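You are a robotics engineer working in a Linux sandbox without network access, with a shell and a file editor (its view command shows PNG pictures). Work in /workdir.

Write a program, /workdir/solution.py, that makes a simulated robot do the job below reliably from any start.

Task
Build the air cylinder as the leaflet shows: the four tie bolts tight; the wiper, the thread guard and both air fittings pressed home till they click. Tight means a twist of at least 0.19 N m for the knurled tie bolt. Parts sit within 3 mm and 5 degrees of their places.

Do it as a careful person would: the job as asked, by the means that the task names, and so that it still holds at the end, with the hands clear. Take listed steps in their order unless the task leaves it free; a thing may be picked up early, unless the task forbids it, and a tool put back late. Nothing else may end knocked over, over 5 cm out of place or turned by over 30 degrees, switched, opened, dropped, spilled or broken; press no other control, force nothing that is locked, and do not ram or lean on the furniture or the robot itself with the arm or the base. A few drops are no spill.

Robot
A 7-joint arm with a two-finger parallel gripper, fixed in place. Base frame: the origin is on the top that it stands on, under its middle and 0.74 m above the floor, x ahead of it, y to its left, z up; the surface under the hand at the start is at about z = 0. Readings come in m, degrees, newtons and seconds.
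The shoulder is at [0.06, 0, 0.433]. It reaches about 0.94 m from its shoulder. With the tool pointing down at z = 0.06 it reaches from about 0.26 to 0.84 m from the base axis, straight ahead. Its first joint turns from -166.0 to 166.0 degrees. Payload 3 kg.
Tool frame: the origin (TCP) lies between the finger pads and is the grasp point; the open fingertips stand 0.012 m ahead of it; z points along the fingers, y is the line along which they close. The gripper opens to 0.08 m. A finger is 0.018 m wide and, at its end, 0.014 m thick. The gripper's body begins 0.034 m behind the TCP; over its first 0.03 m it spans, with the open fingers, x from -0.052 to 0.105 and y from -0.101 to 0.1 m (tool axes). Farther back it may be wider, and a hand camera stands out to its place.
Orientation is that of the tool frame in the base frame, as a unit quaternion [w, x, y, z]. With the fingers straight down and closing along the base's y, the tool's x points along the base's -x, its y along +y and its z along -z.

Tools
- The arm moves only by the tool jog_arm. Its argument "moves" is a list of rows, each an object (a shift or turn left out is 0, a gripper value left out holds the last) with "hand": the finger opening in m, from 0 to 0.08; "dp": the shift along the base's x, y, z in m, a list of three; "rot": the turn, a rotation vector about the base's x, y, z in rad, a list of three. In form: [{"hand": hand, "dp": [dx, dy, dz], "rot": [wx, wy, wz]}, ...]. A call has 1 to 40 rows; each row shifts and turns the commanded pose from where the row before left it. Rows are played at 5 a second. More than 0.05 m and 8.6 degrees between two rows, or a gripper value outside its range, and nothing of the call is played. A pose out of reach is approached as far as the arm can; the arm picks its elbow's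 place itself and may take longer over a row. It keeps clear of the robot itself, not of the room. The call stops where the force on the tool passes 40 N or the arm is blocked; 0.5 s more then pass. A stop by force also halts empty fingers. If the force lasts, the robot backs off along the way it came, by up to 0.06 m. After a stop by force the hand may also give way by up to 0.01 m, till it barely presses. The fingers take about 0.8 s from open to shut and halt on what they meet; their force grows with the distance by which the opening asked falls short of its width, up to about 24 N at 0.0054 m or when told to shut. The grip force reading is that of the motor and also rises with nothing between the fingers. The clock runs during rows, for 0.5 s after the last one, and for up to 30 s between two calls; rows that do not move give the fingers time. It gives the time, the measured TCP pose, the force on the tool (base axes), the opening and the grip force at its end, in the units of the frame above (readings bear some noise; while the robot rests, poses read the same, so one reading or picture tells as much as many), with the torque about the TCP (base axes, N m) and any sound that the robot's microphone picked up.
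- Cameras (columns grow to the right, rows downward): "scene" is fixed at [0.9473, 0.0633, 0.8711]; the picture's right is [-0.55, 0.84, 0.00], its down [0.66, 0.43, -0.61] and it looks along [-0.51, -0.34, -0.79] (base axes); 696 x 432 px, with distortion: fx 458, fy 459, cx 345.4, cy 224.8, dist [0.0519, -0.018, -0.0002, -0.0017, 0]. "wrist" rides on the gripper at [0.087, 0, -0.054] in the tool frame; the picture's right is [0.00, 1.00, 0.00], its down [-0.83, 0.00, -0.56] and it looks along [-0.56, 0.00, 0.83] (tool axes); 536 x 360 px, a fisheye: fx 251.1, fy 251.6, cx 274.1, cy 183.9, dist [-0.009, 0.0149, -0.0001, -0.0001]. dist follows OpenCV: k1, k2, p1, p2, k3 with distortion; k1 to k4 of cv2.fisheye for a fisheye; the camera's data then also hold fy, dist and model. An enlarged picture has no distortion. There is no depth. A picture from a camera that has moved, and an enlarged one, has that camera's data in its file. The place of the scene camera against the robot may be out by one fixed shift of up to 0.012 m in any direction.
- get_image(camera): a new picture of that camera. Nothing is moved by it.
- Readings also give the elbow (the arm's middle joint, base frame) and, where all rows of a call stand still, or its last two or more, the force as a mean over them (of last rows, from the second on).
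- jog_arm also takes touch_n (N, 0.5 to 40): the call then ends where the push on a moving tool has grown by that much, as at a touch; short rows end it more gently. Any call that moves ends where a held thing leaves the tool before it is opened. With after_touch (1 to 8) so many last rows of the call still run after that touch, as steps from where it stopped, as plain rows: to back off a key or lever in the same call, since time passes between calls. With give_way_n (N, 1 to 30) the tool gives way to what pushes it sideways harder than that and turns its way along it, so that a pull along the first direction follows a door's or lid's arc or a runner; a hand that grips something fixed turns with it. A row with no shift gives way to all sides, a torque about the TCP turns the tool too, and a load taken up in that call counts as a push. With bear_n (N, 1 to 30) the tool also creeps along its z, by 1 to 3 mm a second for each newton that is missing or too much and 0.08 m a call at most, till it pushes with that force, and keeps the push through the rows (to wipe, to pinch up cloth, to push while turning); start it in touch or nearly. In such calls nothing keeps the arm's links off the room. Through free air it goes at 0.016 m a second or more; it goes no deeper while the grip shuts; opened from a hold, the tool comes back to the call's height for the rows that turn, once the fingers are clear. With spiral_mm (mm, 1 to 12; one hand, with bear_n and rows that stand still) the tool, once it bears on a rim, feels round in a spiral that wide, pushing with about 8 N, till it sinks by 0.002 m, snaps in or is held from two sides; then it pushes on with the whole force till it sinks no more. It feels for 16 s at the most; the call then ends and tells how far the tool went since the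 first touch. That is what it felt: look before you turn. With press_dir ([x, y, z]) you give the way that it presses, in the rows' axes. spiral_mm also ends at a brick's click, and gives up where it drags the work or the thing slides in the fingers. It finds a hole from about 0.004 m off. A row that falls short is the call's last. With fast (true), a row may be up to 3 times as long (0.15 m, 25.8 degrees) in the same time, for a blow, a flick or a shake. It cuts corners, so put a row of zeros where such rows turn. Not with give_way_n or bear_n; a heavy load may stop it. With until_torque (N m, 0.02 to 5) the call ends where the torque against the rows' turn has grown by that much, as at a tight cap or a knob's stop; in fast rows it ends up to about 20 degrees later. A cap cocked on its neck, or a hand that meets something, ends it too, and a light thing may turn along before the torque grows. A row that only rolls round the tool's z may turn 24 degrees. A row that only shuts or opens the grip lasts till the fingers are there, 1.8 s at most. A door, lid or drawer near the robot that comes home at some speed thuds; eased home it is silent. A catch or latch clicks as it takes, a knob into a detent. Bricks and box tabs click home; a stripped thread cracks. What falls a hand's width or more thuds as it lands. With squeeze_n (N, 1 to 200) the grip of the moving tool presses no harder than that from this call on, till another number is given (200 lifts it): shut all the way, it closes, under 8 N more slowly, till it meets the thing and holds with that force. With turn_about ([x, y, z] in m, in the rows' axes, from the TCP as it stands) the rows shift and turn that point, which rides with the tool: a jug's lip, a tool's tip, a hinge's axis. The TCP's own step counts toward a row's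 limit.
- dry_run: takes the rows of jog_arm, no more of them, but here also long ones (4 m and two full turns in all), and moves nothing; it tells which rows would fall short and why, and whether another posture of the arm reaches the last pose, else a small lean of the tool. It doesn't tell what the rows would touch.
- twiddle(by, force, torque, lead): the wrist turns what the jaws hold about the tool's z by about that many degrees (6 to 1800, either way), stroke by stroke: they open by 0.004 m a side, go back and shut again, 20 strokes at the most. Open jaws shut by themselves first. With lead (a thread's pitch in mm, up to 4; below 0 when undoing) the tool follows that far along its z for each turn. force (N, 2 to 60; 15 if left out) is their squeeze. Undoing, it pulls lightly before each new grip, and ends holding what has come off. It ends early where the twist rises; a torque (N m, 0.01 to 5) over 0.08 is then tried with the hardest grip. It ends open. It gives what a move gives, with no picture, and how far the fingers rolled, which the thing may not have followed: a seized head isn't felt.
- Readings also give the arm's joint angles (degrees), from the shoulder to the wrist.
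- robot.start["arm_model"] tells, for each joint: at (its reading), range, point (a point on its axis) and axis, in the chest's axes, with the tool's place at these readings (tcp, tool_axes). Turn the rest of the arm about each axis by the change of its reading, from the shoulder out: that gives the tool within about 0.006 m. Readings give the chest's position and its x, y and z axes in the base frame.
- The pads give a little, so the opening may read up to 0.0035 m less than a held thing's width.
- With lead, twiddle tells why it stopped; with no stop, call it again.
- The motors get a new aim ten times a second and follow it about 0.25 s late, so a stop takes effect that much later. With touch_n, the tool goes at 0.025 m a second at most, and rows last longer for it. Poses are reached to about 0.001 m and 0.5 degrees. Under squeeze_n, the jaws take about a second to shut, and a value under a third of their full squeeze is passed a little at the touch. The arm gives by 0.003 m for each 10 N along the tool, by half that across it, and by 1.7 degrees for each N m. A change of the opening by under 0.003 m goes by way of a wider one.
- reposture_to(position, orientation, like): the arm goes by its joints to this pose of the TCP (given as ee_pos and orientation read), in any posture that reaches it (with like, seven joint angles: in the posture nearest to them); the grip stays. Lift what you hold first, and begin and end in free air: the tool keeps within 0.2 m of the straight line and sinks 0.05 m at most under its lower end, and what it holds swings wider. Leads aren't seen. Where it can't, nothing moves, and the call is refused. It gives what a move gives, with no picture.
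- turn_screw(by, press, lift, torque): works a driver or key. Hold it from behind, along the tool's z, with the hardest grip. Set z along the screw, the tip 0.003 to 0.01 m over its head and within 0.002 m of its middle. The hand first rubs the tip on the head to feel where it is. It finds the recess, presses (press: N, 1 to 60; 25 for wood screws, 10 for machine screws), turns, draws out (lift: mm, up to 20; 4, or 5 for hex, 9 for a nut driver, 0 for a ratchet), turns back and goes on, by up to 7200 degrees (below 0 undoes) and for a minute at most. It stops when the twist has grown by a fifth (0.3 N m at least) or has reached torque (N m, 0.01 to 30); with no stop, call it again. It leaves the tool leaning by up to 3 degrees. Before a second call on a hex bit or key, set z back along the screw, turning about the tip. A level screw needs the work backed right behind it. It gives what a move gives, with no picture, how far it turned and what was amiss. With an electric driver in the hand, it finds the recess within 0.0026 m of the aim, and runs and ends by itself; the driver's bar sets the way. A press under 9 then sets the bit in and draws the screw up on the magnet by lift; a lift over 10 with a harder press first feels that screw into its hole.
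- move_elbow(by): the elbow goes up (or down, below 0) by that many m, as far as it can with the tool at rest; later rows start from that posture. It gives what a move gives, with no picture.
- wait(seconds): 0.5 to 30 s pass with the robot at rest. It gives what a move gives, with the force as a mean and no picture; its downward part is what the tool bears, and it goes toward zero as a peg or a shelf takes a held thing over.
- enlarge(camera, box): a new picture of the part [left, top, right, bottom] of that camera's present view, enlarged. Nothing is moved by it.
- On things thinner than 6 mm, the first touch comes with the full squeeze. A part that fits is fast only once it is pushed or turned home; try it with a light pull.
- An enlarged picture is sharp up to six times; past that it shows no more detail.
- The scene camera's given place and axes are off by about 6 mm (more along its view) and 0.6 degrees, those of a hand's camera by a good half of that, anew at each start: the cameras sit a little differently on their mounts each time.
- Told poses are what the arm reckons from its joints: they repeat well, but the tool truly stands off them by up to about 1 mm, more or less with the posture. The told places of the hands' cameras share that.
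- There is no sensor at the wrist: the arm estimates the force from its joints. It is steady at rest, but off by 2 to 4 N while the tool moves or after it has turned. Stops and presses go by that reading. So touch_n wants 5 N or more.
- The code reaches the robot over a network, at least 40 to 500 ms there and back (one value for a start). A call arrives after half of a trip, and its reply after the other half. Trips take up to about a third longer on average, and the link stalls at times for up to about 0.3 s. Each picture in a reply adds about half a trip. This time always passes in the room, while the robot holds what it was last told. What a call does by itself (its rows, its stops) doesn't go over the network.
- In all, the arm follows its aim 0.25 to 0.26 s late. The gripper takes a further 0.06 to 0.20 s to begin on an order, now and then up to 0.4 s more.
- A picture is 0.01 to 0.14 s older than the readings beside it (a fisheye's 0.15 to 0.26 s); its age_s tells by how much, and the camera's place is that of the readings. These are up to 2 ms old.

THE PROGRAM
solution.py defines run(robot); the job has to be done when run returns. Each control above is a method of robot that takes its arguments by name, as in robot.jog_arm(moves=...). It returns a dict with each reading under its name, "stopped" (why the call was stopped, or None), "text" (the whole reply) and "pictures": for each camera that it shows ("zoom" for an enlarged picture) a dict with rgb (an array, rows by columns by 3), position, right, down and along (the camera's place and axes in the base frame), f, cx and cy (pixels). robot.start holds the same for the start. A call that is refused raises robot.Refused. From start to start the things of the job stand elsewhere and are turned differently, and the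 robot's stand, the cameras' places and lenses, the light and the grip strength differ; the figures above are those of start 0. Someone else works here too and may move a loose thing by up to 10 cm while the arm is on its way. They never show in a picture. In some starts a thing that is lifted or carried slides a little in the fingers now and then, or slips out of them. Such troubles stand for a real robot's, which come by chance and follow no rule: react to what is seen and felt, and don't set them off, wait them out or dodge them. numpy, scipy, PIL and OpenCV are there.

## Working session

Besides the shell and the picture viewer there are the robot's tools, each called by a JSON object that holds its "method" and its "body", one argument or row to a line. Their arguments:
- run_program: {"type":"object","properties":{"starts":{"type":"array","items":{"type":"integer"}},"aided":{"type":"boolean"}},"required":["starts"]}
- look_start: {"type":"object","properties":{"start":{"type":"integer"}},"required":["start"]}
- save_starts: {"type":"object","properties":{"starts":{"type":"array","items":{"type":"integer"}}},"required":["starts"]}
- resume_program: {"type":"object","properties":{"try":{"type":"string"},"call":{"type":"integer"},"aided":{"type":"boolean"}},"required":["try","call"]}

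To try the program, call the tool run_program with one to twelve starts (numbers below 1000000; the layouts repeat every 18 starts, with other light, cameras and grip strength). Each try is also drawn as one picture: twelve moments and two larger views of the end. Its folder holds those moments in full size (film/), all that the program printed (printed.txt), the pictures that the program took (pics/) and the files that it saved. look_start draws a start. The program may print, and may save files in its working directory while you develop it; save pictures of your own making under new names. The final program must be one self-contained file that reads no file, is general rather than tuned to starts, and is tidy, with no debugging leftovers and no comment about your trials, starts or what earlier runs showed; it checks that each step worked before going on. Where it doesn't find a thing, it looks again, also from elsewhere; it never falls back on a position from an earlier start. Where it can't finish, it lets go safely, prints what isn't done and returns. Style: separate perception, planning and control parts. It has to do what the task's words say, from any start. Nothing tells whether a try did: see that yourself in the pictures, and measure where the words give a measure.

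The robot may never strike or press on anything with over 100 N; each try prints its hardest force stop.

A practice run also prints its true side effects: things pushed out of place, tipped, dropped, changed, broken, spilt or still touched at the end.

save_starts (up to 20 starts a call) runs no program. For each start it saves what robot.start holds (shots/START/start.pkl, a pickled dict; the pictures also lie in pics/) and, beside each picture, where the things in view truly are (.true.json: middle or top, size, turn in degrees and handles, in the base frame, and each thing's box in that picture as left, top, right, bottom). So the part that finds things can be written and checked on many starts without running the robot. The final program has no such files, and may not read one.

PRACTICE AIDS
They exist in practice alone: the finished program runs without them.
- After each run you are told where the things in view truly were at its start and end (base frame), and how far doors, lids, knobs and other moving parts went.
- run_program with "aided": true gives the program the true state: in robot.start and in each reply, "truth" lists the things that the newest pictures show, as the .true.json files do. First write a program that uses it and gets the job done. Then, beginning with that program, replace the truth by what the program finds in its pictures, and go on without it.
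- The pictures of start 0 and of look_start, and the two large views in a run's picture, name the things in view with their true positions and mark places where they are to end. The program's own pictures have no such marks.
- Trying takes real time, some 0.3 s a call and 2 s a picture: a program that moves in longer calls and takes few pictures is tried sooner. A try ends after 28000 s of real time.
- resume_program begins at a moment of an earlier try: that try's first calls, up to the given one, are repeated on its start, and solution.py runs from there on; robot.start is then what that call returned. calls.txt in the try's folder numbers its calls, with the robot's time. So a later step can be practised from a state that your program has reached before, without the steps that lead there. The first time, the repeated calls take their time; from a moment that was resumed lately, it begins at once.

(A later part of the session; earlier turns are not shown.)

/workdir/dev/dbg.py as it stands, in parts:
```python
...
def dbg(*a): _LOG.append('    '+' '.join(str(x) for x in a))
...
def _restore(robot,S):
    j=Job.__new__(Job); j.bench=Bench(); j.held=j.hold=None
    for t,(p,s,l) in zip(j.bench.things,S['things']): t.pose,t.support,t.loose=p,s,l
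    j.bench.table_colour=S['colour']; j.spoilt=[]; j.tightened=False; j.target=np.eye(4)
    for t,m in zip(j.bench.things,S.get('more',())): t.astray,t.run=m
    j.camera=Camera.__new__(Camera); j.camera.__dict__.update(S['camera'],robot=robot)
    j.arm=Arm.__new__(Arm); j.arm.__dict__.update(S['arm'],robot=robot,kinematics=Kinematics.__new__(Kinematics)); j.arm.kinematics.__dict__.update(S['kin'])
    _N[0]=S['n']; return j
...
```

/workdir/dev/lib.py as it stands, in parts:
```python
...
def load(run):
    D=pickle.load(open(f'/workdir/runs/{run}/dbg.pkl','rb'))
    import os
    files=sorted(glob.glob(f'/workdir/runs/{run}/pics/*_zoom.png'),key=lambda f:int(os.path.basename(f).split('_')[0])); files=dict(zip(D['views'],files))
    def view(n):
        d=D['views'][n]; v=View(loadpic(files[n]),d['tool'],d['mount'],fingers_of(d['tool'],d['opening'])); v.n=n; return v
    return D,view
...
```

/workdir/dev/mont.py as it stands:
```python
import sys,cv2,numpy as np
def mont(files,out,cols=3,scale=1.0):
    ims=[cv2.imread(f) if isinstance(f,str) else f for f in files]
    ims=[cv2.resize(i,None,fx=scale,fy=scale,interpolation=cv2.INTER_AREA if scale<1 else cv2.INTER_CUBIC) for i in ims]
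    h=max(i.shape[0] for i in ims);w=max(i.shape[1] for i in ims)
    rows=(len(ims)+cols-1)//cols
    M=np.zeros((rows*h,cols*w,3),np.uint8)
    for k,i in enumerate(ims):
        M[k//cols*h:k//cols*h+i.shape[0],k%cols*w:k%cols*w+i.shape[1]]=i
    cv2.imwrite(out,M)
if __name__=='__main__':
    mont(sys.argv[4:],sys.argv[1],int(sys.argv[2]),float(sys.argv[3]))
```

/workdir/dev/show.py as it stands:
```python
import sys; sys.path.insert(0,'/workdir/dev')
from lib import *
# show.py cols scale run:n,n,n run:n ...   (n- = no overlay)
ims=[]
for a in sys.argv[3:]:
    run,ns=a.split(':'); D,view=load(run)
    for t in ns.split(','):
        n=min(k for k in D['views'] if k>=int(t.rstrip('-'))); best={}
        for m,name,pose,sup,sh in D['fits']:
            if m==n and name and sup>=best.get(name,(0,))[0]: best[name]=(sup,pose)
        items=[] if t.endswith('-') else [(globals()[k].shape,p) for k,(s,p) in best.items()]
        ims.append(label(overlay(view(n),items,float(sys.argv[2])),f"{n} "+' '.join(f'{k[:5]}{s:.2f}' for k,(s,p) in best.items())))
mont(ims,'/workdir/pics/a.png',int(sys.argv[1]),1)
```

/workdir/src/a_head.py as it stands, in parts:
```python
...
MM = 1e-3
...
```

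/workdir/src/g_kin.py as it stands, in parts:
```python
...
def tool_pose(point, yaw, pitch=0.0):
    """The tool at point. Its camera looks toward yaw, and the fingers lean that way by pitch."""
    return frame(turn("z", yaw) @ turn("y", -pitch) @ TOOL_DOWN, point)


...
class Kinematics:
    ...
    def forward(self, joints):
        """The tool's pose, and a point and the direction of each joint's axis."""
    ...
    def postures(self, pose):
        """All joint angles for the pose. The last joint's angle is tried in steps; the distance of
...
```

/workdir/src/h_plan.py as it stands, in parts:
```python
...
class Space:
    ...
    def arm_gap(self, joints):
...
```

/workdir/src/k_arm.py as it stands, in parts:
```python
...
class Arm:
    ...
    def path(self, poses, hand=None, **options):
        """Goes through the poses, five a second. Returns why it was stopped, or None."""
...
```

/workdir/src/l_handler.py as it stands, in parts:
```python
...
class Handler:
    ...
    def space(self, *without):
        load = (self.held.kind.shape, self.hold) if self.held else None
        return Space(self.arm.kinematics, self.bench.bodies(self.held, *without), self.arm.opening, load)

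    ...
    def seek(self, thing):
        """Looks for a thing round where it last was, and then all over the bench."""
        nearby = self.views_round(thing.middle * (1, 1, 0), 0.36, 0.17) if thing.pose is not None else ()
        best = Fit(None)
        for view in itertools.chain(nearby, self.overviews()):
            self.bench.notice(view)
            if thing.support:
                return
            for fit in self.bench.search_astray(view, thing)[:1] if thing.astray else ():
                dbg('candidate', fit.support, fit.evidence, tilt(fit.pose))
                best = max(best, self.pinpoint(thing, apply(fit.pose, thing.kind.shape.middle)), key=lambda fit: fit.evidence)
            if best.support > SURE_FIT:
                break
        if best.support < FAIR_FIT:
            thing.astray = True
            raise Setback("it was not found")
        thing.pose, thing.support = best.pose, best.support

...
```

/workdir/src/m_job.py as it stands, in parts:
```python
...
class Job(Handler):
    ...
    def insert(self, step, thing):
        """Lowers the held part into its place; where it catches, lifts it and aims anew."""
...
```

```bash
cd /workdir; grep -e twiddle -e reposture runs/019_start114/log.txt | tail -n 30 | sed 's/^\([0-9]* ....\).* p=\(\[[^]]*\]\).* q=\(\[[^]]*\]\).*/\1 \2 \3/' | grep "29[0-9].[0-9], 14" ; cat > dev/q7.py <<'E'
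import sys; sys.path.insert(0,'/workdir/dev')
from lib import *
exec(open('/workdir/dev/dbg.py').read())
def job(run,i):
    S=pickle.loads(pickle.load(open(f'/workdir/runs/{run}/dbg.pkl','rb'))['snap'][i]); return _restore(None,S)
def sv(K,q):
    tool,points,axes=K.forward(np.array(q,float)); J=np.c_[np.cross(axes,tool[:3,3]-points),0.3*axes]; return np.linalg.svd(J)[1][-1]
if __name__=='__main__':
    j=job('019_start114',12); K=j.arm.kinematics; sp=j.space()
    for q in ([33,0,20,172,0,8,93],[4,1,47,171,-6,8,-87],[109,5,-59,169,28,10,119],[61,7,-2,162,1,11,-34],[23,4,3,166,-1,9,54],[-24,31,69,155,112,-31,-48],[80,29,-13,123,13,30,84]): print(q,round(sv(K,q),3))
    for p in ((246,246),(296,214),(296,146),(364,146)):
        print(p); P=np.vstack([K.postures(tool_pose((p[0]*MM,p[1]*MM,.17),y)) for y in (0,180)]); shown=[]
        for q in P[np.argsort(np.abs(P[:,2]))]:
            if all(np.abs(q-s)[:6].max()>22 for s in shown):
                shown.append(q); g=sp.arm_gap(q)/MM
                if abs(q[2])<100 and g>0 and q[4]>=-3: print('  ',q[:6].round().astype(int),round(sv(K,q),3),round(g))
E
python3 dev/q7.py
```

```text
354 repo [296.1, 145.9, 217.5] [-7, 10, 43, 147, 164, -26, 1]
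358 twid [296.0, 146.4, 172.1] [10, 16, 28, 147, 158, -20, 100]
360 twid [295.9, 145.6, 170.8] [11, 16, 26, 147, 159, -19, 99]
362 twid [296.7, 145.2, 169.1] [-24, 31, 69, 156, 111, -31, -20]
406 repo [296.5, 146.2, 217.9] [-5, 10, 42, 147, 165, -26, 0]
410 twid [296.2, 145.8, 169.6] [-24, 31, 69, 155, 112, -31, -48]
[33, 0, 20, 172, 0, 8, 93] 0.028
[4, 1, 47, 171, -6, 8, -87] 0.016
[109, 5, -59, 169, 28, 10, 119] 0.016
[61, 7, -2, 162, 1, 11, -34] 0.05
[23, 4, 3, 166, -1, 9, 54] 0.04
[-24, 31, 69, 155, 112, -31, -48] 0.063
[80, 29, -13, 123, 13, 30, 84] 0.126
(246, 246)
   [ 53   1   0 171   0   7] 0.031 315
   [ 38  20  20 141 162 -22] 0.068 315
   [ 80   1 -26 171   4   8] 0.024 315
   [ 20  23  42 144 141 -24] 0.066 315
   [103   2 -47 171  10   8] 0.015 315
   [126   4 -65 170  26   9] 0.011 315
   [138  10 -71 168  49  13] 0.023 315
(296, 214)
   [ 44   2  -1 170   0   8] 0.034 315
   [ 27  21  19 139 162 -23] 0.071 315
   [ 66   2 -22 170   6   8] 0.029 315
   [ 10  24  42 142 141 -25] 0.07 315
   [ 89   3 -43 169  15   9] 0.019 315
   [111   6 -60 168  32  10] 0.018 315
   [127  14 -70 165  55  16] 0.032 315
(296, 146)
   [ 16  16  21 147 162 -19] 0.057 315
   [ -2  19  43 149 142 -21] 0.054 315
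   [-19  26  64 154 119 -27] 0.059 315
   [134  15 -83 171  64  16] 0.029 315
   [-46 -10  95 172  55  12] 0.021 315
   [-43 -28  98 169  78  29] 0.054 27
(364, 146)
   [ 25   4   1 166   0  10] 0.041 315
   [ 11  23  19 135 162 -24] 0.078 315
   [ 49   4 -21 166  10  10] 0.035 315
   [ 73   6 -41 166  22  11] 0.027 315
   [ -7  26  41 138 140 -27] 0.077 315
   [ 95  11 -59 164  42  14] 0.03 315
   [113  24 -71 161  66  25] 0.058 315
   [123  48 -78 159  82  47] 0.107 7
```

```bash
cd /workdir; cat > dev/sum2.py <<'E'
import sys,re,pickle
# compact summary of steps with setbacks: sum2.py run [steps]
run=sys.argv[1]; want=set(map(int,sys.argv[2:])); txt=open(f'/workdir/runs/{run}/log.txt').read().replace('===== bush proper','')
for part in txt.split('=====')[1:]:
    L=part.split('\n'); i=int(L[0].split()[-1])
    if (want and i not in want) or (not want and 'SETBACK' not in part): continue
    out=[]; n=0; n0=None
    for l in L[1:]:
        if l[:1].isdigit(): n=int(l.split()[0]); n0=n0 or n; continue
        l=l.strip(); x=re.sub(r'[\[\]]',' ',l).split()
        if not l: continue
        if x[0]=='candidate': o=f'c{float(x[1]):.2f}'.replace('0.','.')
        elif x[0]=='pinpoint':
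            f=eval(l[l.index(']')+1:]); b=max(f,key=lambda t:t[2]) if f else None; o=f'P{n}'+(f'({b[0]},{b[1]},{b[2]})' if b else '-')
        elif x[0]=='close': o=f'look{n}:{float(x[2]):.2f}/p{float(x[-1]):.0f}'
        elif x[0]=='hold': o=f'hold{n}:{float(x[1]):.2f}/'+(f'{float(x[-1]):.0f}' if 'NO' not in l else 'NT')
        elif x[0]=='mate': continue
        elif x[0]=='down': o=f'd{float(x[-1]):.0f}'
        elif x[0]=='seated': o=f'seat{n}:{float(x[1]):.2f}/{float(x[5]):.1f}'
        elif x[0]=='SETBACK': o='<'+l[8:].replace('it was ','').replace('it is ','').replace('the ','')[:24]+'>'
        elif x[0]=='pressed': o='click' if x[-1]!='0' else 'press'
        elif x[0]=='set': o=f'setdown{n}/{float(x[-1]):.0f}'
        else: o=l[:30]
        if not out or out[-1]!=o: out.append(o)
    s=' '.join(out).replace('<it slipped out of finger>','slip'); print(f'{i} [{n-(n0 or n)}]',s[:600 if want else 330])
E
for r in 109 111 115 117 120 122; do echo == $r; python3 dev/sum2.py 019_start$r; done
```

```text
== 109
3 [44] look110:0.77/p18 DROP A slip c.79 P127(1,0.8,209) look134:0.75/p-20 hold140:0.79/-20 hold143:0.75/-20 d87 seat148:0.69/0.1
4 [44] look155:0.83/p-0 DROP A slip c.80 P172(0,0.84,249) look179:0.82/p0 hold185:0.81/0 hold188:0.77/0 d73 seat193:0.83/0.3
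5 [45] look200:0.79/p-0 DROP A slip c.81 P217(1,0.84,247) look224:0.77/p0 hold230:0.75/-0 hold234:0.73/-0 d60 seat239:0.81/0.3
7 [29] look268:0.09/p-0 <not where seen> look277:0.77/p-0 hold285:0.79/0 d0 seat290:0.78/0.3
8 [42] look297:0.54/p0 DROP A slip c.41 P313(3,0.71,133) look319:0.73/p-0 hold325:0.65/0 hold328:0.72/-0 d0 seat333:0.49/1.1
9 [42] look340:0.54/p-10 DROP A slip c.70 P356(3,0.73,128) look362:0.69/p-0 hold368:0.80/1 hold371:0.66/1 d0 seat376:0.55/0.7
12 [110] look425:0.65/p-0 DROP A slip c.77 P441(1,0.63,117) look448:0.68/p0 slip c.81 P462(180,0.68,145) look469:0.83/p-38 hold475:0.71/142 setdown479/114 <it needs a new grip> c.66 P490(79,0.65,134) look497:0.62/p-30 slip <arm fell short (stopped > c.74 P512(78,0.69,157) look519:0.63/p-43 hold525:0.71/37 setdown528/1 <it needs a new gri
13 [48] look538:0.60/p-0 DROP A slip c.81 P555(1,0.61,119) look562:0.54/p-0 hold568:0.69/0 hold571:0.66/0 d6 d2 click seat578:0.58/1.9
14 [208] look585:0.68/p-0 DROP A slip c.81 P602(0,0.73,118) look609:0.67/p10 hold615:0.64/13 hold618:0.57/13 d15 CAUGHT hold624:0.56/13 d15 CAUGHT hold630:0.56/13 d15 CAUGHT hold636:0.56/13 d15 CAUGHT hold642:0.57/13 d15 CAUGHT hold648:0.56/13 d15 CAUGHT <it did not go in> hold657:0.59/13 d15 CAUGHT hold663:0.58/13 d15 CAUGHT hold669:0.5
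15 [46] look794:0.72/p10 DROP A slip c.81 P810(0,0.73,112) look817:0.73/p-0 hold823:0.60/-0 hold826:0.50/3 d9 d-0 click seat834:0.67/0.2
16 [48] look842:0.65/p-57 DROP A slip c.77 P858(0,0.74,114) look864:0.62/p-57 hold870:0.72/-53 hold875:0.61/-53 d10 d1 click seat883:0.63/1.4
== 111
3 [64] look110:0.72/p-0 DROP B slip c.81 P126(1,0.77,191) look133:0.65/p-0 slip c.82 P147(0,0.79,200) look154:0.69/p0 hold160:0.83/-0 hold163:0.79/-0 d87 seat168:0.79/0.0
4 [44] look175:0.86/p-0 DROP B slip c.82 P191(0,0.88,273) look198:0.84/p-0 hold204:0.69/-0 hold208:0.73/-0 d73 seat213:0.88/0.2
5 [43] look220:0.82/p-0 DROP B slip c.83 P236(0,0.81,233) look243:0.82/p0 hold249:0.81/-0 hold252:0.80/0 d61 seat257:0.86/0.2
8 [60] look306:0.64/p-0 DROP B slip c.77 P322(86,0.79,237) <out of hand's reach> c.84 P333(86,0.81,247) <out of hand's reach> c.76 P342(86,0.79,240) <out of hand's reach> c.84 P351(85,0.79,238) <out of hand's reach> c.75 P360(86,0.8,245) <out of hand's reach> GAVE UP 8
9 [58] look365:0.54/p0 DROP B slip c.71 P381(85,0.73,193) <out of hand's reach> c.80 P392(85,0.75,202) <out of hand's reach> c.76 P401(85,0.76,204) <out of hand's reach> c.83 P410(85,0.75,200) <out of hand's reach> c.77 P419(85,0.75,204) <out of hand's reach> GAVE UP 9
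12 [44] look465:0.64/p-0 DROP B slip c.80 P481(1,0.71,148) look488:0.64/p0 hold494:0.68/0 hold497:0.67/0 d0 seat502:0.78/0.6
13 [74] look509:0.52/p-0 DROP B slip c.80 P526(179,0.56,119) look534:0.53/p-43 hold540:0.67/137 setdown544/105 <it needs a new grip> c.79 P555(90,0.61,123) look562:0.54/p-48 hold568:0.66/42 hold571:0.59/42 d1 click seat577:0.47/0.9
14 [210] look584:0.75/p-0 DROP B slip c.82 P603(0,0.73,119) look610:0.73/p-0 hold616:0.64/2 hold619:0.57/1 d15 d13 CAUGHT hold625:0.51/5 d14 CAUGHT hold631:0.52/6 d14 CAUGHT hold637:0.53/6 d14 CAUGHT hold643:0.52/6 d15 CAUGHT hold649:0.52/6 d15 d14 CAUGHT <it did not go in> hold658:0.53/6 d15 CAUGHT hold664:0.50/6 d15 CAUGHT hold670:0.51
15 [43] look795:0.66/p-0 DROP B slip c.82 P811(0,0.73,113) look817:0.58/p0 hold823:0.60/-0 hold826:0.53/2 d-1 click seat832:0.61/0.1
16 [49] look841:0.65/p-57 DROP B slip c.71 P857(0,0.78,130) look863:0.71/p-57 hold869:0.71/-52 hold874:0.62/-59 d11 d1 click seat882:0.72/1.2
== 115
0 [43] look51:0.81/p-0 DROP A slip c.82 P68(0,0.7,121) look75:0.82/p-0 hold81:0.83/0 hold84:0.78/0 d5 seat89:0.82/0.0
1 [44] look96:0.80/p-0 DROP A slip c.80 P113(1,0.74,261) look120:0.77/p0 hold126:0.79/-0 hold129:0.75/-0 d9 seat134:0.63/0.4
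3 [43] look161:0.71/p-0 DROP B slip c.76 P177(0,0.79,203) look184:0.59/p0 hold190:0.72/-0 hold193:0.77/-0 d87 seat198:0.70/-0.0
7 [154] look266:0.68/p-30 DROP A slip c.72 P277- c.69 P280- c.69 P284- c.70 P287- c.76 P290- c.69 P293- c.41 P305- <not found> c.66 P308- c.72 P311- c.70 P315- c.70 P318- c.75 P321- c.66 P324- <not found> c.66 P333- c.73 P336- c.69 P340- c.70 P343- c.74 P346- c.69 P349- c.45 P361- <not found> c.75 P364- c.64 P367- c.75 P370- c.74 P373- 
== 117
0 [42] look51:0.79/p-0 DROP B slip c.81 P67(0,0.83,167) look74:0.80/p-0 hold80:0.81/-0 hold83:0.76/-0 d5 seat88:0.77/0.3
1 [43] look95:0.80/p-0 DROP B slip c.83 P111(1,0.79,295) look118:0.76/p0 hold124:0.85/-0 hold127:0.77/-0 d8 seat132:0.61/0.4
2 [68] look139:0.65/p18 DROP B slip c.66 P152- c.41 P168- c.62 P181(0,0.7,328) look187:0.69/p18 hold193:0.64/18 hold196:0.66/17 d-0 seat201:0.62/0.5
6 [43] look268:0.64/p-56 DROP B slip c.65 P284(0,0.64,250) look290:0.65/p-56 hold296:0.71/-56 hold300:0.59/-56 d-0 seat305:0.55/0.2
7 [122] look313:0.66/p-20 slip c.71 P322- c.67 P325- c.66 P328- c.71 P331- c.66 P334- c.74 P338- <not found> c.75 P347- c.69 P350- c.67 P353- c.67 P356- c.74 P359- <not found> c.74 P368- c.67 P371- c.67 P374- c.68 P377- c.72 P380- <not found> c.75 P389- c.66 P392- c.67 P395- c.67 P398- c.73 P401- <not found> c.74 P410- c.66 P413- c.67 P
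== 120
2 [42] look90:0.72/p-0 DROP A slip c.67 P106(0,0.68,309) look112:0.66/p0 hold118:0.78/0 hold121:0.74/0 d1 seat126:0.72/0.8
6 [45] look193:0.69/p-56 DROP A slip c.74 P210(0,0.64,253) look217:0.68/p-56 hold223:0.60/-56 hold227:0.66/-56 d1 seat232:0.52/0.5
7 [45] look240:0.68/p-0 DROP A slip c.77 P257(0,0.73,479) look264:0.70/p-0 hold270:0.78/0 hold273:0.78/-0 d-0 seat278:0.78/-0.0
9 [43] look305:0.65/p0 DROP A slip c.46 P321(3,0.72,125) look327:0.69/p0 hold333:0.74/-1 hold337:0.80/-1 d1 seat342:0.60/1.1
13 [182] look417:0.56/p-10 DROP A slip c.69 P428- c.83 P431- c.48 P442- c.89 P446- c.91 P449- c.80 P453- <not found> c.67 P462- c.82 P465- c.50 P476- c.89 P480- c.89 P483- c.80 P487- <not found> c.70 P496- c.82 P499- c.48 P510- c.90 P514- c.90 P517- c.79 P521- <not found> c.69 P530- c.82 P533- c.52 P544- c.88 P548- c.87 P551- c.81 P554- 
14 [85] look599:0.65/p18 DROP A slip c.68 P616(91,0.61,103) <out of hand's reach> c.76 P628(87,0.54,65) <out of hand's reach> c.73 P638(88,0.58,76) <out of hand's reach> c.76 P648(89,0.52,57) c.70 P658(86,0.5,50) c.82 P668(88,0.58,86) <out of hand's reach> c.62 P679(88,0.66,125) <out of hand's reach> GAVE UP 14
16 [50] look707:0.62/p-57 DROP A slip c.76 P724(1,0.78,125) look731:0.66/p-57 hold737:0.68/-54 hold742:0.62/-60 d10 d1 click seat750:0.71/1.2
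== 122
1 [44] look70:0.79/p-0 DROP A slip c.85 P87(1,0.75,270) look94:0.62/p0 hold100:0.86/0 hold103:0.73/0 d9 seat108:0.64/0.5
2 [42] look115:0.74/p-0 DROP B slip c.76 P131(0,0.72,346) look137:0.71/p-0 hold143:0.77/0 hold146:0.81/0 d1 seat151:0.77/0.4
4 [44] look178:0.86/p-0 DROP A slip c.82 P195(0,0.77,213) look202:0.85/p0 hold208:0.65/-0 hold211:0.71/-0 d73 seat216:0.87/0.5
6 [40] look243:0.66/p-56 slip c.73 P257(0,0.66,267) look263:0.68/p-52 hold269:0.68/-52 hold272:0.62/-52 d1 seat277:0.58/1.5
11 [44] look367:0.71/p0 DROP B slip c.77 P383(86,0.78,233) look390:0.75/p-38 hold396:0.86/47 hold399:0.83/48 d1 seat404:0.72/0.4
12 [122] look413:0.69/p10 DROP A slip c.87 P425- c.90 P431- c.86 P434- <not found> c.88 P446- c.89 P452- c.86 P455- <not found> c.88 P467- c.90 P473- c.85 P476- <not found> c.88 P488- c.87 P491- c.89 P494- c.84 P497- <not found> c.88 P509- c.89 P515- c.88 P518- <not found> GAVE UP 12
16 [54] look596:0.70/p-57 DROP B slip c.83 P613(0,0.79,141) look619:0.78/p-57 hold625:0.72/-53 hold630:0.61/-60 d10 CAUGHT hold636:0.68/-59 d10 d1 click seat644:0.42/-2.4
```

```bash
cd /workdir; cat > dev/tr.py <<'E'
import pickle,sys
# tr.py run name from to
D=pickle.load(open(f'/workdir/runs/{sys.argv[1]}/dbg.pkl','rb')); last=None; out=[]
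for n,T in D['truth'].items():
    if int(sys.argv[3])<=n<=int(sys.argv[4]):
        for t in T:
            if sys.argv[2] in t['name']:
                v=(*[round(c*1000) for c in t['centre']],f"t{t['tilt']}")
                if v!=last: out.append(f"{n}:"+','.join(map(str,v))); last=v
print(sys.argv[1],' '.join(out))
E
python3 dev/tr.py 019_start109 guard 580 625; python3 dev/tr.py 019_start111 guard 580 630; for r in 108 110 112 118 121 122; do python3 dev/sum2.py 019_start$r 12 13 14 15 16 | cut -c1-150| tr '\n' ';'; echo; done;  python3 dev/show.py 4 1 019_start109:599,602,609,618 019_start111:600,603,610,619
```

```text
019_start109 580:248,727,10,t0 589:248,727,18,t0 590:247,726,26,t0 591:240,758,10,t180 613:240,758,19,t180 614:240,758,212,t180 616:330,479,218,t177 617:330,479,209,t177 620:330,479,204,t177 621:330,480,195,t177 623:329,480,207,t177
019_start111 580:156,447,10,t0 588:156,447,18,t0 589:156,447,185,t0 590:36,438,10,t180 613:36,437,10,t180 614:36,437,18,t180 615:36,437,213,t180 617:330,331,218,t178 618:330,331,209,t178 621:330,331,204,t178 622:331,331,195,t179 623:331,332,195,t179 624:331,331,210,t179 627:331,331,205,t178 628:331,331,195,t178 629:331,332,195,t178 630:331,331,208,t178
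12 [114] turned 960.0 2.666666666666666 turned 900.0 5.166666666666666 turned 221.0 5.780555555555555 turned 1120.0 3.11111111111111 turned 900.0 5.61;13 [28] look414:0.63/p-0 hold422:0.68/0 d9 d6 CAUGHT hold430:0.71/-0 d2 click seat436:0.56/1.7;14 [20] look443:0.66/p10 hold451:0.59/7 d1 click seat457:0.55/-0.0;15 [20] look464:0.65/p-0 hold472:0.57/2 d0 click seat478:0.66/0.6;16 [23] look485:0.70/p-57 hold493:0.65/-54 d10 d1 click seat501:0.64/1.0;
12 [183] turned 950.0 2.638888888888889 turned 900.0 5.138888888888889 turned 231.0 5.780555555555556 turned 940.0 2.611111111111111 turned 900.0 5.11;13 [29] look487:0.52/p10 hold502:0.63/10 d2 click seat508:0.42/1.6;14 [20] look515:0.73/p-0 hold523:0.64/-3 d1 click seat529:0.60/0.5;15 [42] look536:0.58/p-0 slip <arm fell short (held thi> c.62 P551(91,0.6,88) look557:0.64/p-56 hold563:0.74/34 hold566:0.69/34 d1 click seat572:0.64/;16 [25] look580:0.70/p-57 hold589:0.61/-53 d10 d1 click seat597:0.55/1.6;
12 [119] turned 1130.0 3.13888888888888 turned 900.0 5.638888888888889 turned 51.0 5.780555555555556  turned 940.0 2.611111111111111 turned 900.0 5.11;13 [33] look435:0.53/p25 hold450:0.61/25 d1 click seat456:0.34/0.7 seat460:0.65/1.4;14 [19] look466:0.71/p-0 hold474:0.67/0 d0 click seat480:0.64/0.2;15 [22] look487:0.70/p-0 hold495:0.58/-1 d9 d1 click seat503:0.68/0.5;16 [57] look510:0.66/p-63 slip c.64 P534(91,0.58,84) look541:0.58/p10 hold547:0.66/-80 hold552:0.64/-80 d10 d1 click seat560:0.62/-0.0;
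12 [116] turned 1140.0 3.16666666666666 turned 900.0 5.666666666666666 turned 41.0 5.780555555555555  turned 940.0 2.611111111111111 turned 900.0 5.11;13 [21] look433:0.60/p-0 hold441:0.61/0 d6 d2 click seat448:0.50/1.4;14 [20] look455:0.76/p-0 hold463:0.63/0 d1 click seat469:0.61/0.0;15 [20] look476:0.67/p-0 hold484:0.58/-1 d1 click seat490:0.67/0.2;16 [25] look497:0.65/p-57 hold507:0.61/-51 d10 d1 click seat515:0.62/1.1;
12 [125] turned 1140.0 3.16666666666666 turned 900.0 5.666666666666666 turned 41.0 5.780555555555555  turned 940.0 2.611111111111111 turned 900.0 5.11;13 [20] look419:0.57/p-0 hold427:0.61/-0 d2 click seat433:0.53/1.5;14 [20] look440:0.77/p-0 hold448:0.64/0 d1 click seat454:0.65/0.2;15 [20] look461:0.71/p-0 hold469:0.56/-1 d1 click seat475:0.65/0.6;16 [66] look482:0.66/p-56 hold491:0.61/-53 d10 d1 click seat499:0.38/-3.3 seat503:0.00/8.0 <it does not sit in its p> c.81 P517(1,0.83,70) look524:0.5;
12 [122] look413:0.69/p10 DROP A slip c.87 P425- c.90 P431- c.86 P434- <not found> c.88 P446- c.89 P452- c.86 P455- <not found> c.88 P467- c.90 P473- ;13 [19] look533:0.59/p-0 hold541:0.64/-0 d2 click seat547:0.62/1.9;14 [20] look554:0.71/p-0 hold562:0.62/-1 d1 click seat568:0.60/0.2;15 [20] look575:0.60/p-0 hold583:0.57/2 d-1 click seat589:0.58/0.2;16 [54] look596:0.70/p-57 DROP B slip c.83 P613(0,0.79,141) look619:0.78/p-57 hold625:0.72/-53 hold630:0.61/-60 d10 CAUGHT hold636:0.68/-59 d10 d1 cli;
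```

View /workdir/pics/a.png

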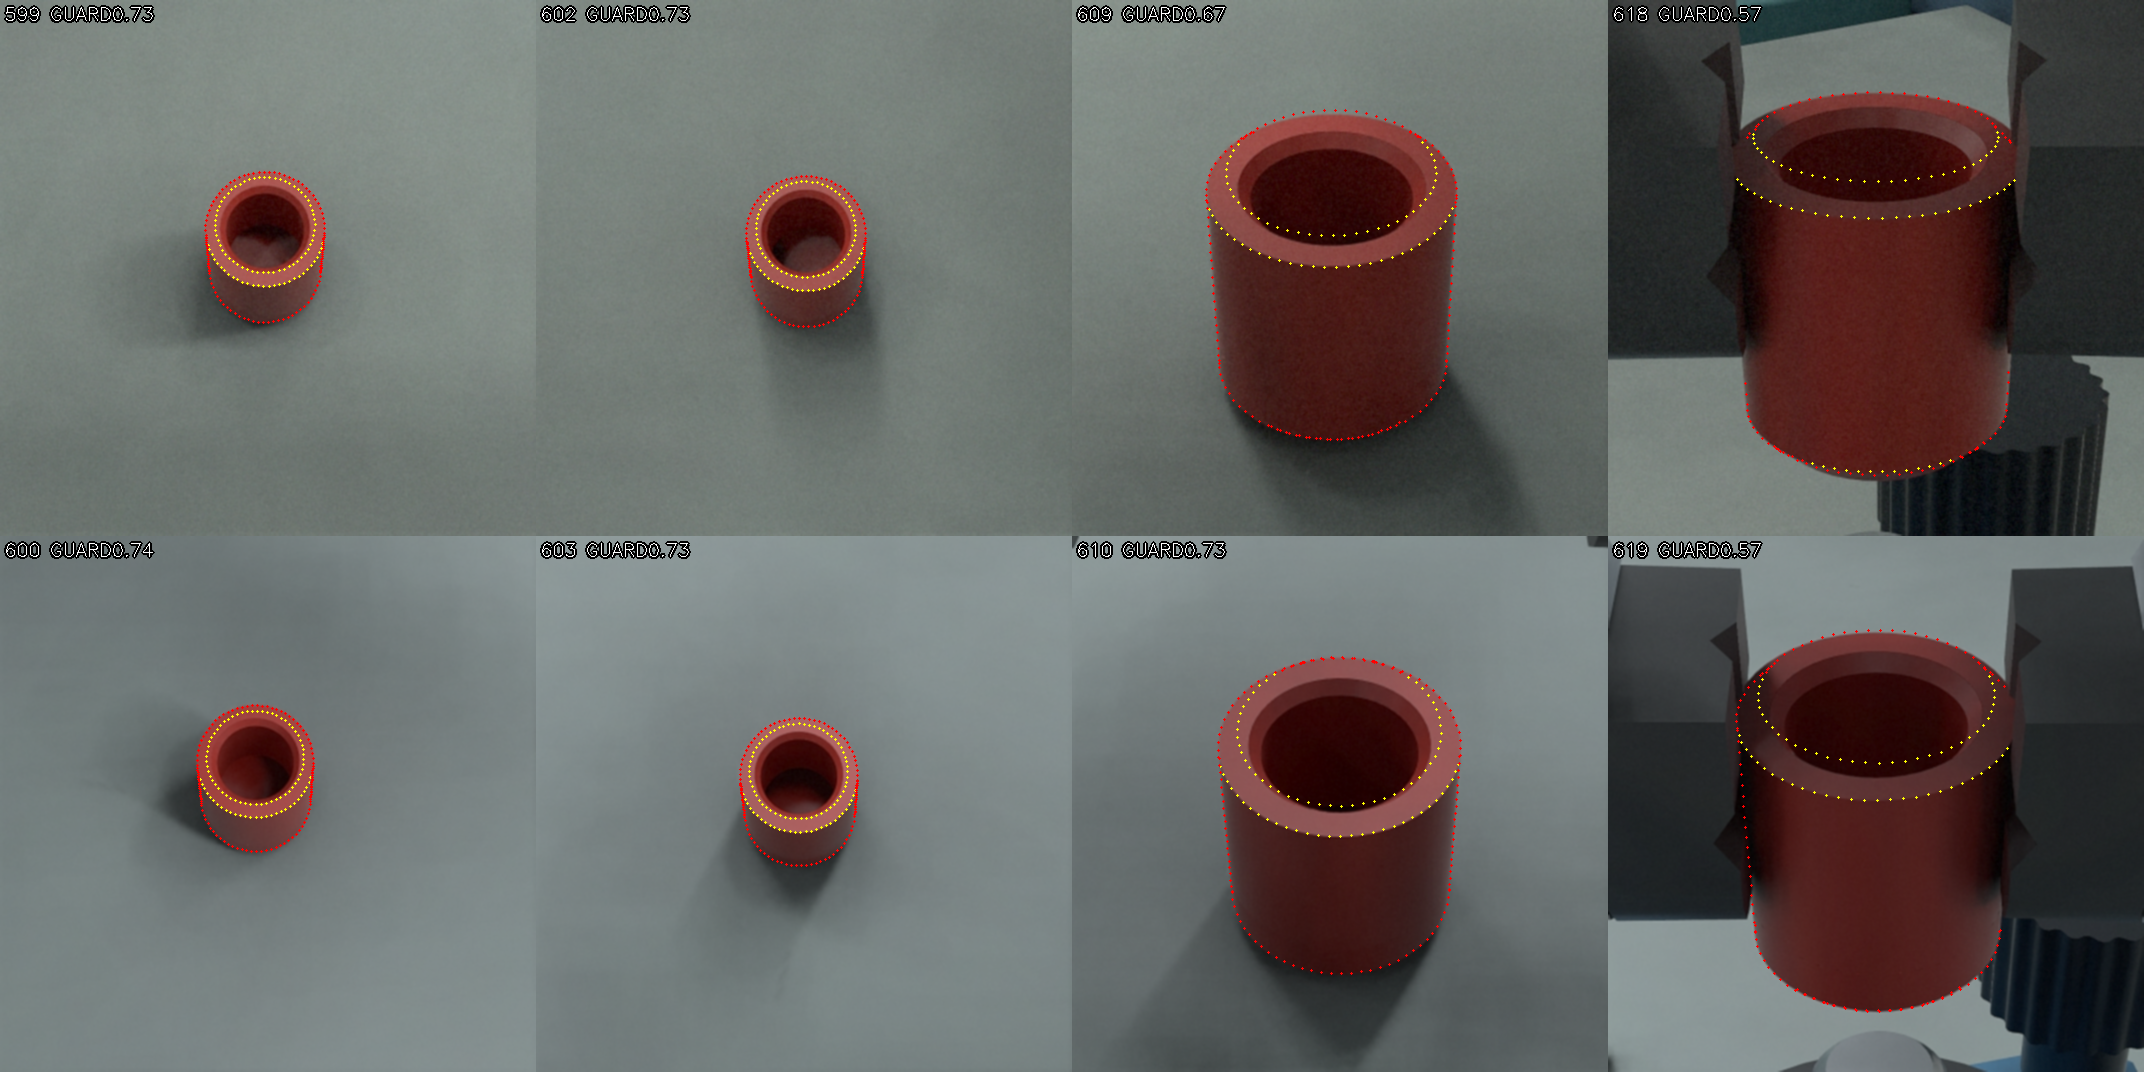

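```bash
cd /workdir; python3 dev/sum2.py 019_start121 16; python3 dev/sum2.py 019_start109 12 | cut -c300-; python3 dev/tr.py 019_start121 green 480 545;  python3 dev/show.py 5 .75 019_start111:534,562,322 019_start109:469,497 019_start110:557 019_start120:616 019_start121:499,503 019_start122:644
```

```text
16 [66] look482:0.66/p-56 hold491:0.61/-53 d10 d1 click seat499:0.38/-3.3 seat503:0.00/8.0 <it does not sit in its p> c.81 P517(1,0.83,70) look524:0.59/p-57 hold531:0.70/-58 hold534:0.64/-58 d1 click seat540:0.56/-3.9
0.71/37 setdown528/1 <it needs a new grip> GAVE UP 12
019_start121 480:351,102,45,t0 485:351,103,45,t1 486:351,103,64,t1 487:417,126,242,t1 488:201,340,241,t1 489:202,340,115,t1 490:219,330,62,t1 493:218,331,57,t3 494:218,330,50,t3 495:218,330,42,t1 496:218,330,41,t0 528:219,330,60,t1 529:204,344,73,t1 530:190,358,220,t1 531:190,358,219,t1 532:169,379,80,t1 533:219,330,61,t1 536:219,330,58,t1 537:218,330,41,t0
```

View /workdir/pics/a.png

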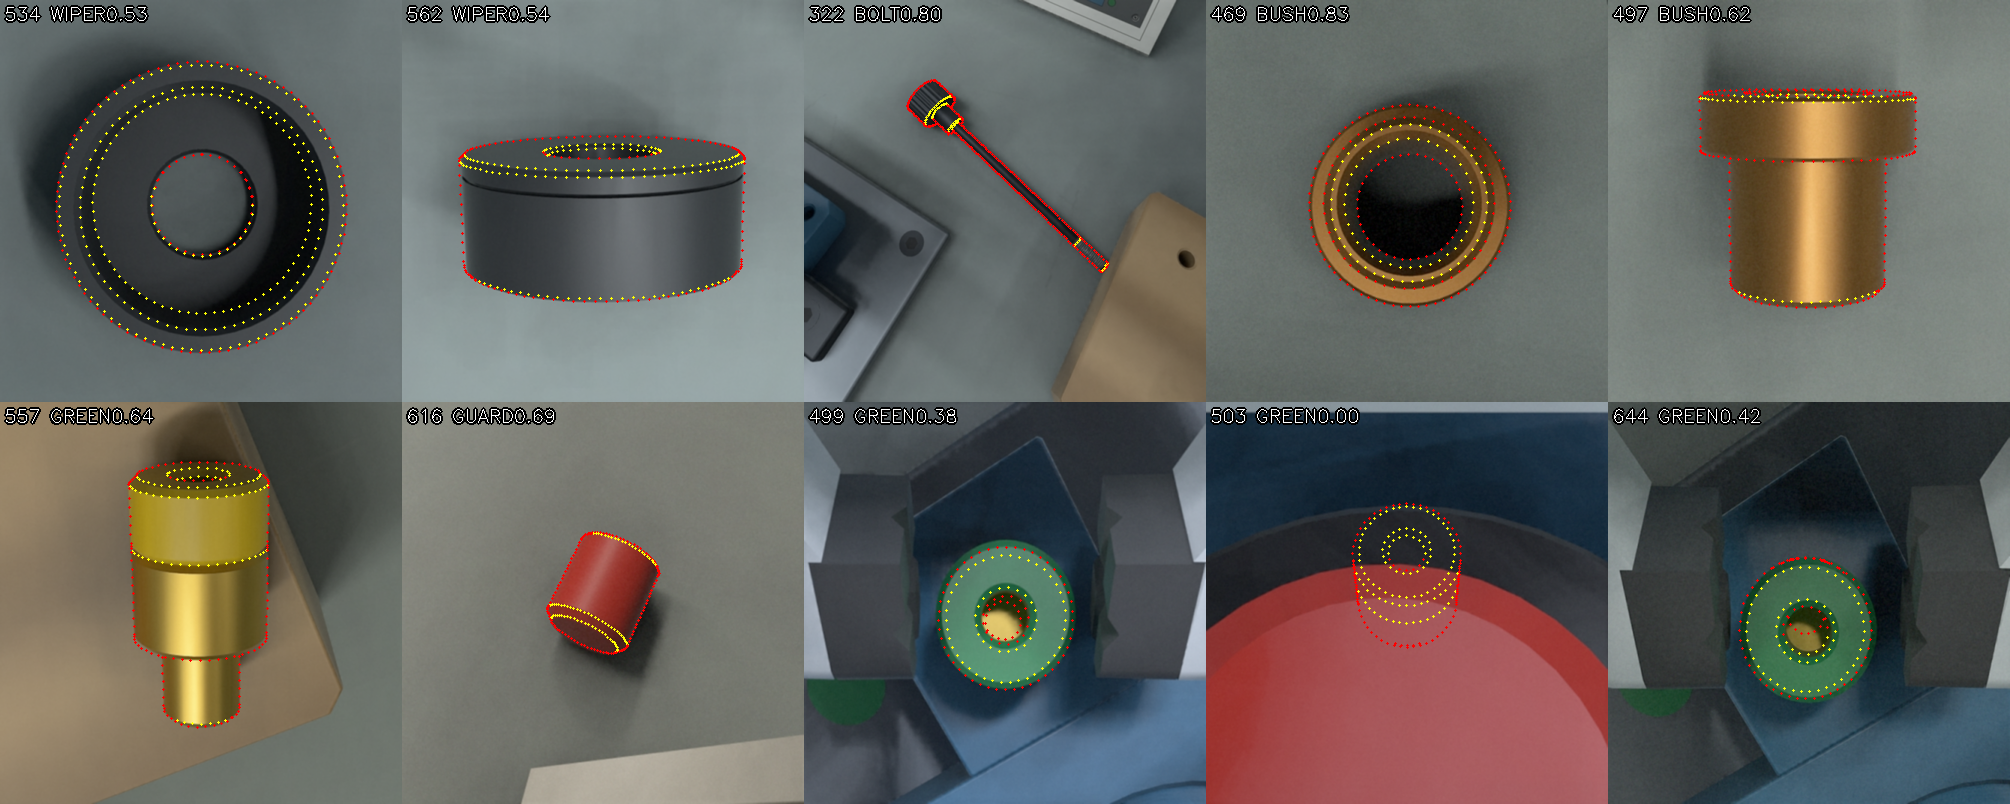

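```bash
cd /workdir; cat src/b_shapes.py | sed -n 1,177p | grep -v '^\s*$' | head -150; sed -n 40,60p dev/lib.py
```

```text
# ======================================================================================
# Models: the shapes of the things on the bench
# ======================================================================================
class Area:
    """A polygon (mm) with a quick test for points that lie well inside it."""
    def __init__(self, corners):
        corners = np.asarray(corners, float)
        self.cell = max(0.05, np.sqrt(np.prod(np.ptp(corners, axis=0))) / 1000)
        self.origin = corners.min(0) - 3 * self.cell
        cells = (corners - self.origin) / self.cell
        mask = np.zeros(cells.max(0).astype(int)[::-1] + 5, np.uint8)
        cv2.fillPoly(mask, [np.round(cells).astype(np.int32)], 1)
        self.mask = cv2.erode(mask, np.ones((5, 5), np.uint8)) > 0
    def contains(self, a, b):
        rows, cols = self.mask.shape
        col = np.clip((a - self.origin[0]) / self.cell + 0.5, 0, cols - 1).astype(np.int32)
        row = np.clip((b - self.origin[1]) / self.cell + 0.5, 0, rows - 1).astype(np.int32)
        return self.mask[row, col]
def line_samples(a, b, spacing):
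    """Rows of point and tangent along a straight edge."""
    a, b = np.asarray(a, float), np.asarray(b, float)
    count = int(round(norm(b - a) / spacing))
    steps = (np.arange(count)[:, None] + 0.5) / max(count, 1)
    return np.c_[a + steps * (b - a), np.tile(unit(b - a), (count, 1))]
class Lathe:
    """A solid of revolution about an upright axis, given by its outline of (radius, height)."""
    def __init__(self, outline, centre=(0.0, 0.0)):
        self.outline = np.array(outline, float)
        self.centre = np.array([*centre, 0.0])
        self.area = Area([(r if r > 0 else -1.0, z) for r, z in outline])
    def contains(self, points):
        radius = np.hypot(points[..., 0] - self.centre[0], points[..., 1] - self.centre[1])
        return self.area.contains(radius, points[..., 2])
    def edges(self, spacing, eye=None):
        """Its circles and, when an eye is given, its flanks as seen from there."""
        rows = []
        for r, z in self.outline[self.outline[:, 0] > 0]:
            a = np.linspace(0, 2 * np.pi, max(12, int(2 * np.pi * r / spacing)), endpoint=False)
            rows.append(np.c_[r * np.cos(a), r * np.sin(a), z + 0 * a, -np.sin(a), np.cos(a), 0 * a])
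        if eye is not None:
            x, y, height = eye - self.centre
            for (r0, z0), (r1, z1) in zip(self.outline[:-1], self.outline[1:]):
                if z1 - z0 < spacing / 2 or min(r0, r1) <= 0:
                    continue
                cosine = (r0 + (r1 - r0) * (height - z0) / (z1 - z0)) / max(np.hypot(x, y), 1e-6)
                for side in (-1, 1) if abs(cosine) < 1 else ():
                    a = np.arctan2(y, x) + side * np.arccos(cosine)
                    c, s = np.cos(a), np.sin(a)
                    rows.append(line_samples((r0 * c, r0 * s, z0), (r1 * c, r1 * s, z1), spacing))
        return np.vstack(rows) + np.r_[self.centre, 0, 0, 0]
class Prism:
    """An upright prism over a polygon."""
    def __init__(self, corners, bottom, top):
        self.corners, self.bottom, self.top = np.array(corners, float), bottom, top
        self.area = Area(corners)
    def contains(self, points):
        level = (points[..., 2] > self.bottom + 0.1) & (points[..., 2] < self.top - 0.1)
        return level & self.area.contains(points[..., 0], points[..., 1])
    def edges(self, spacing, eye=None):
        rows = []
        for a, b in zip(self.corners, np.roll(self.corners, -1, axis=0)):
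            rows += [line_samples((*a, z), (*b, z), spacing) for z in (self.bottom, self.top)]
            rows.append(line_samples((*a, self.bottom), (*a, self.top), spacing))
        return np.vstack(rows)
class Shape:
    """Solids less bores; tells which of its edges an eye can see."""
    SIGHT_STEPS = np.r_[0.3 * 1.35 ** np.arange(10), np.arange(6.0, 60.0, 2.0), np.arange(60.0, 190.0, 3.0)]
    def __init__(self, *solids, bores=(), grain=None):
        self.solids, self.bores, self.grain = solids, bores, grain
        corners = np.vstack([solid.edges(2.0)[:, :3] for solid in solids])
        self.low, self.high = corners.min(0), corners.max(0)
        self.middle = (self.low + self.high) / 2 * MM
        self.reach = float(np.linalg.norm(corners * MM - self.middle, axis=1).max())
        self.radius = float(np.hypot(corners[:, 0], corners[:, 1]).max()) * MM
        self.height = float(self.high[2]) * MM
        self.steps = self.SIGHT_STEPS[self.SIGHT_STEPS < 2 * self.reach / MM]
    def contains(self, points):
        near = np.all((points > self.low) & (points < self.high), axis=-1)
        chosen = points[near]
        inside = np.any([solid.contains(chosen) for solid in self.solids], axis=0)
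        for bore in self.bores:
            inside[inside] = ~bore.contains(chosen[inside])
        near[near] = inside
        return near
    def flipped(self, pose):
        """The pose turned end for end."""
        return pose @ frame(turn("x", 180), (0, 0, self.height))
    @cached_property
    def cloud(self):
        """Points (m) that stand for the shape in tests for clearance."""
        spacing = self.grain or max(5.0, self.reach / MM / 14)
        steps = [np.linspace(a + 0.3, b - 0.3, int((b - a) / spacing) // 2 * 2 + 3) for a, b in zip(self.low, self.high)]
        grid = np.stack(np.meshgrid(*steps), -1)
        inside = self.contains(grid)
        skin = grid[inside & ~ndimage.binary_erosion(inside)]
        return np.vstack([skin, *(solid.edges(spacing)[:, :3] for solid in self.solids)]) * MM
    @cached_property
    def rests(self):
        """The poses in which it can lie on level ground, with its middle over the origin."""
        heights = np.array([-((self.cloud - self.cloud.mean(0)) @ turn("y", angle)[2]).min() for angle in range(181)])
        stable = np.flatnonzero(heights == ndimage.minimum_filter1d(heights, 21, mode="mirror"))
        poses = [frame(turn("y", angle)) @ frame(None, -self.middle) for angle in stable]
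        return [raised(pose, -apply(pose, self.cloud)[:, 2].min()) for pose in poses]
    def rims(self, height):
        """Rows of point (mm) and tangent along the level edges near that height (m)."""
        rows = np.vstack([part.edges(self.radius / MM / 10) for part in (*self.solids, *self.bores)])
        rows = rows[(np.abs(rows[:, 2] - height / MM + 0.8) < 0.9) & (rows[:, 5] == 0)]
        return rows[np.linspace(0, len(rows) - 1, 71).astype(int)]
    def visible_edges(self, eye, spacing):
        """Points and tangents of the edges seen from eye, and which of them are outlines."""
        eye, spacing = eye / MM, spacing / MM
        rows = [solid.edges(spacing, eye) for solid in self.solids]
        for bore in self.bores:
            rims = bore.edges(spacing)
            rows.append(rims[rims[:, 2] < bore.outline[:, 1].max()])
        rows = np.vstack(rows)
        sight = unit(eye - rows[:, :3])
        seen = ~self.contains(rows[:, None, :3] + sight[:, None] * self.steps[:, None]).any(1)
        rows, sight = rows[seen], sight[seen]
        outline = ~self.contains(rows[:, None, :3] - sight[:, None] * self.steps[:7, None]).any(1)
        return rows[:, :3] * MM, rows[:, 3:], outline
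    def hides(self, eye, points):
        """Which of the points lie behind this shape as seen from eye (all in its own frame)."""
        sight = unit(eye - points)
        closest = np.einsum("ij,ij->i", self.middle - points, sight)
        hidden = np.linalg.norm(points + sight * closest[:, None] - self.middle, axis=1) < self.reach
        along = closest[hidden, None] + np.arange(-self.reach, self.reach, 1.5 * MM)
        probes = points[hidden, None] + sight[hidden, None] * along[..., None]
        between = (along > 0) & (along < np.linalg.norm(eye - points[hidden], axis=1, keepdims=True))
        hidden[hidden] = (self.contains(probes / MM) & between).any(1)
        return hidden
def box(x0, x1, y0, y1, bottom, top):
    return Prism([(x0, y0), (x1, y0), (x1, y1), (x0, y1)], bottom, top)
def tube(outer, inner, height, bevel):
    """A ring with bevelled rims, or a disc if inner is 0."""
    outside = [(outer - bevel, 0), (outer, bevel), (outer, height - bevel), (outer - bevel, height)]
    if not inner:
        return Lathe([(0, 0), *outside, (0, height)])
    return Lathe([(inner + bevel, 0), *outside, (inner + bevel, height), (inner, height - bevel), (inner, bevel)])
def drilling(centre, radius, bevel, top, bottom):
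    """A countersunk hole into a face at the height top."""
    rim = radius + bevel
    return Lathe([(0, bottom), (radius, bottom), (radius, top - bevel), (rim, top), (rim, top + 1), (0, top + 1)], centre)
        S=mk(P)
        for o in obs: o[1]=refine([o[0]],S,o[1],freedom,pivot=pivot).pose
        print(st,round(score(S),3),P,flush=True)
    return P
def load(run):
    D=pickle.load(open(f'/workdir/runs/{run}/dbg.pkl','rb'))
    import os
    files=sorted(glob.glob(f'/workdir/runs/{run}/pics/*_zoom.png'),key=lambda f:int(os.path.basename(f).split('_')[0])); files=dict(zip(D['views'],files))
    def view(n):
        d=D['views'][n]; v=View(loadpic(files[n]),d['tool'],d['mount'],fingers_of(d['tool'],d['opening'])); v.n=n; return v
    return D,view
def label(im,t): cv2.putText(im,str(t),(4,20),0,.6,(0,0,0),4); cv2.putText(im,str(t),(4,20),0,.6,(255,255,255),1); return im
KINDS={'barrel seal':SEAL,'yellow end stop':STOP,'cylinder barrel':BARREL,'piston rod':ROD,'sensor ring':SENSOR_RING,'stroke spacer':SPACER,'bumper ring':BUMPER,'cylinder head':HEAD,'bronze rod bush':BUSH,'knurled tie bolt':BOLT,'rod wiper':WIPER,'red thread guard':GUARD,'green air fitting':GREEN_FITTING,'yellow air fitting':YELLOW_FITTING}
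def truth_of(D):
    T={}
    for n,l in D['truth'].items():
        for t in (l['things'] if isinstance(l,dict) else l): T[(t['name'],tuple(t['centre']))]=t
    return list(T.values())
def tpose(t):
    p=frame(turn('z',t['yaw']),(*t['centre'][:2],t['foot_top_z'][0]))
    return p@frame(None,(-.018,0,0)) if 'head' in t['name'] else p
```

```bash
cd /workdir; python3 - <<'E'
import glob,re
for f in sorted(glob.glob('runs/01[179]_*/log.txt')):
    p=None
    for l in open(f):
        x=re.sub(r'[\[\]]',' ',l).split()
        if not x: continue
        if x[0].isdigit(): n=x[0]
        if x[0]=='=====': s=' '.join(x[-2:])
        if x[0]=='close':
            try: p=float(x[-1]) if 'pitch' in x else None
            except: p=None
        if x[0]=='hold' and 'NO' not in x and p is not None:
            v=[float(t) for t in x[1:6]]
            if (max(map(abs,v[1:4]))>(1.5 if 'bolt' not in s else 9) or abs(v[4]-p)>3.5 or v[0]<.5) and abs(v[4]-p)<60 and '16' not in s: print(f[5:-8],n,s,[round(t,1) for t in v[:4]],round(v[4]-p,1),end=' | ')
            p=None
E
```

```text
011_start0 208 head 7 [0.7, -1.6, 0.2, 6.9] -1.6 | 017_start103 98 rod 2 [0.6, -2.8, -0.1, 4.1] 0.1 | 017_start91 78 seal 1 [0.7, -5.4, 0.1, 0.0] -0.1 | 017_start95 141 spacer 4 [0.7, -0.2, 0.1, 3.1] -0.4 | 019_start109 615 guard 14 [0.6, -0.6, 0.1, 1.8] 2.9 | 019_start110 186 barrel 6 [0.7, -4.7, -0.8, 5.1] 0.6 | 019_start110 208 head 7 [0.6, -0.1, -0.4, 2.0] 2.2 | 019_start111 713 guard 14 [0.6, 0.5, -0.4, -2.7] -3.2 | 019_start112 236 bolt 8 [0.7, 9.1, -0.7, -0.7] 3.7 | 019_start112 474 guard 14 [0.7, 0.7, -0.3, 1.9] 0.3 | 019_start120 118 rod 2 [0.8, 1.7, -0.3, -1.1] 0.5 | 
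```

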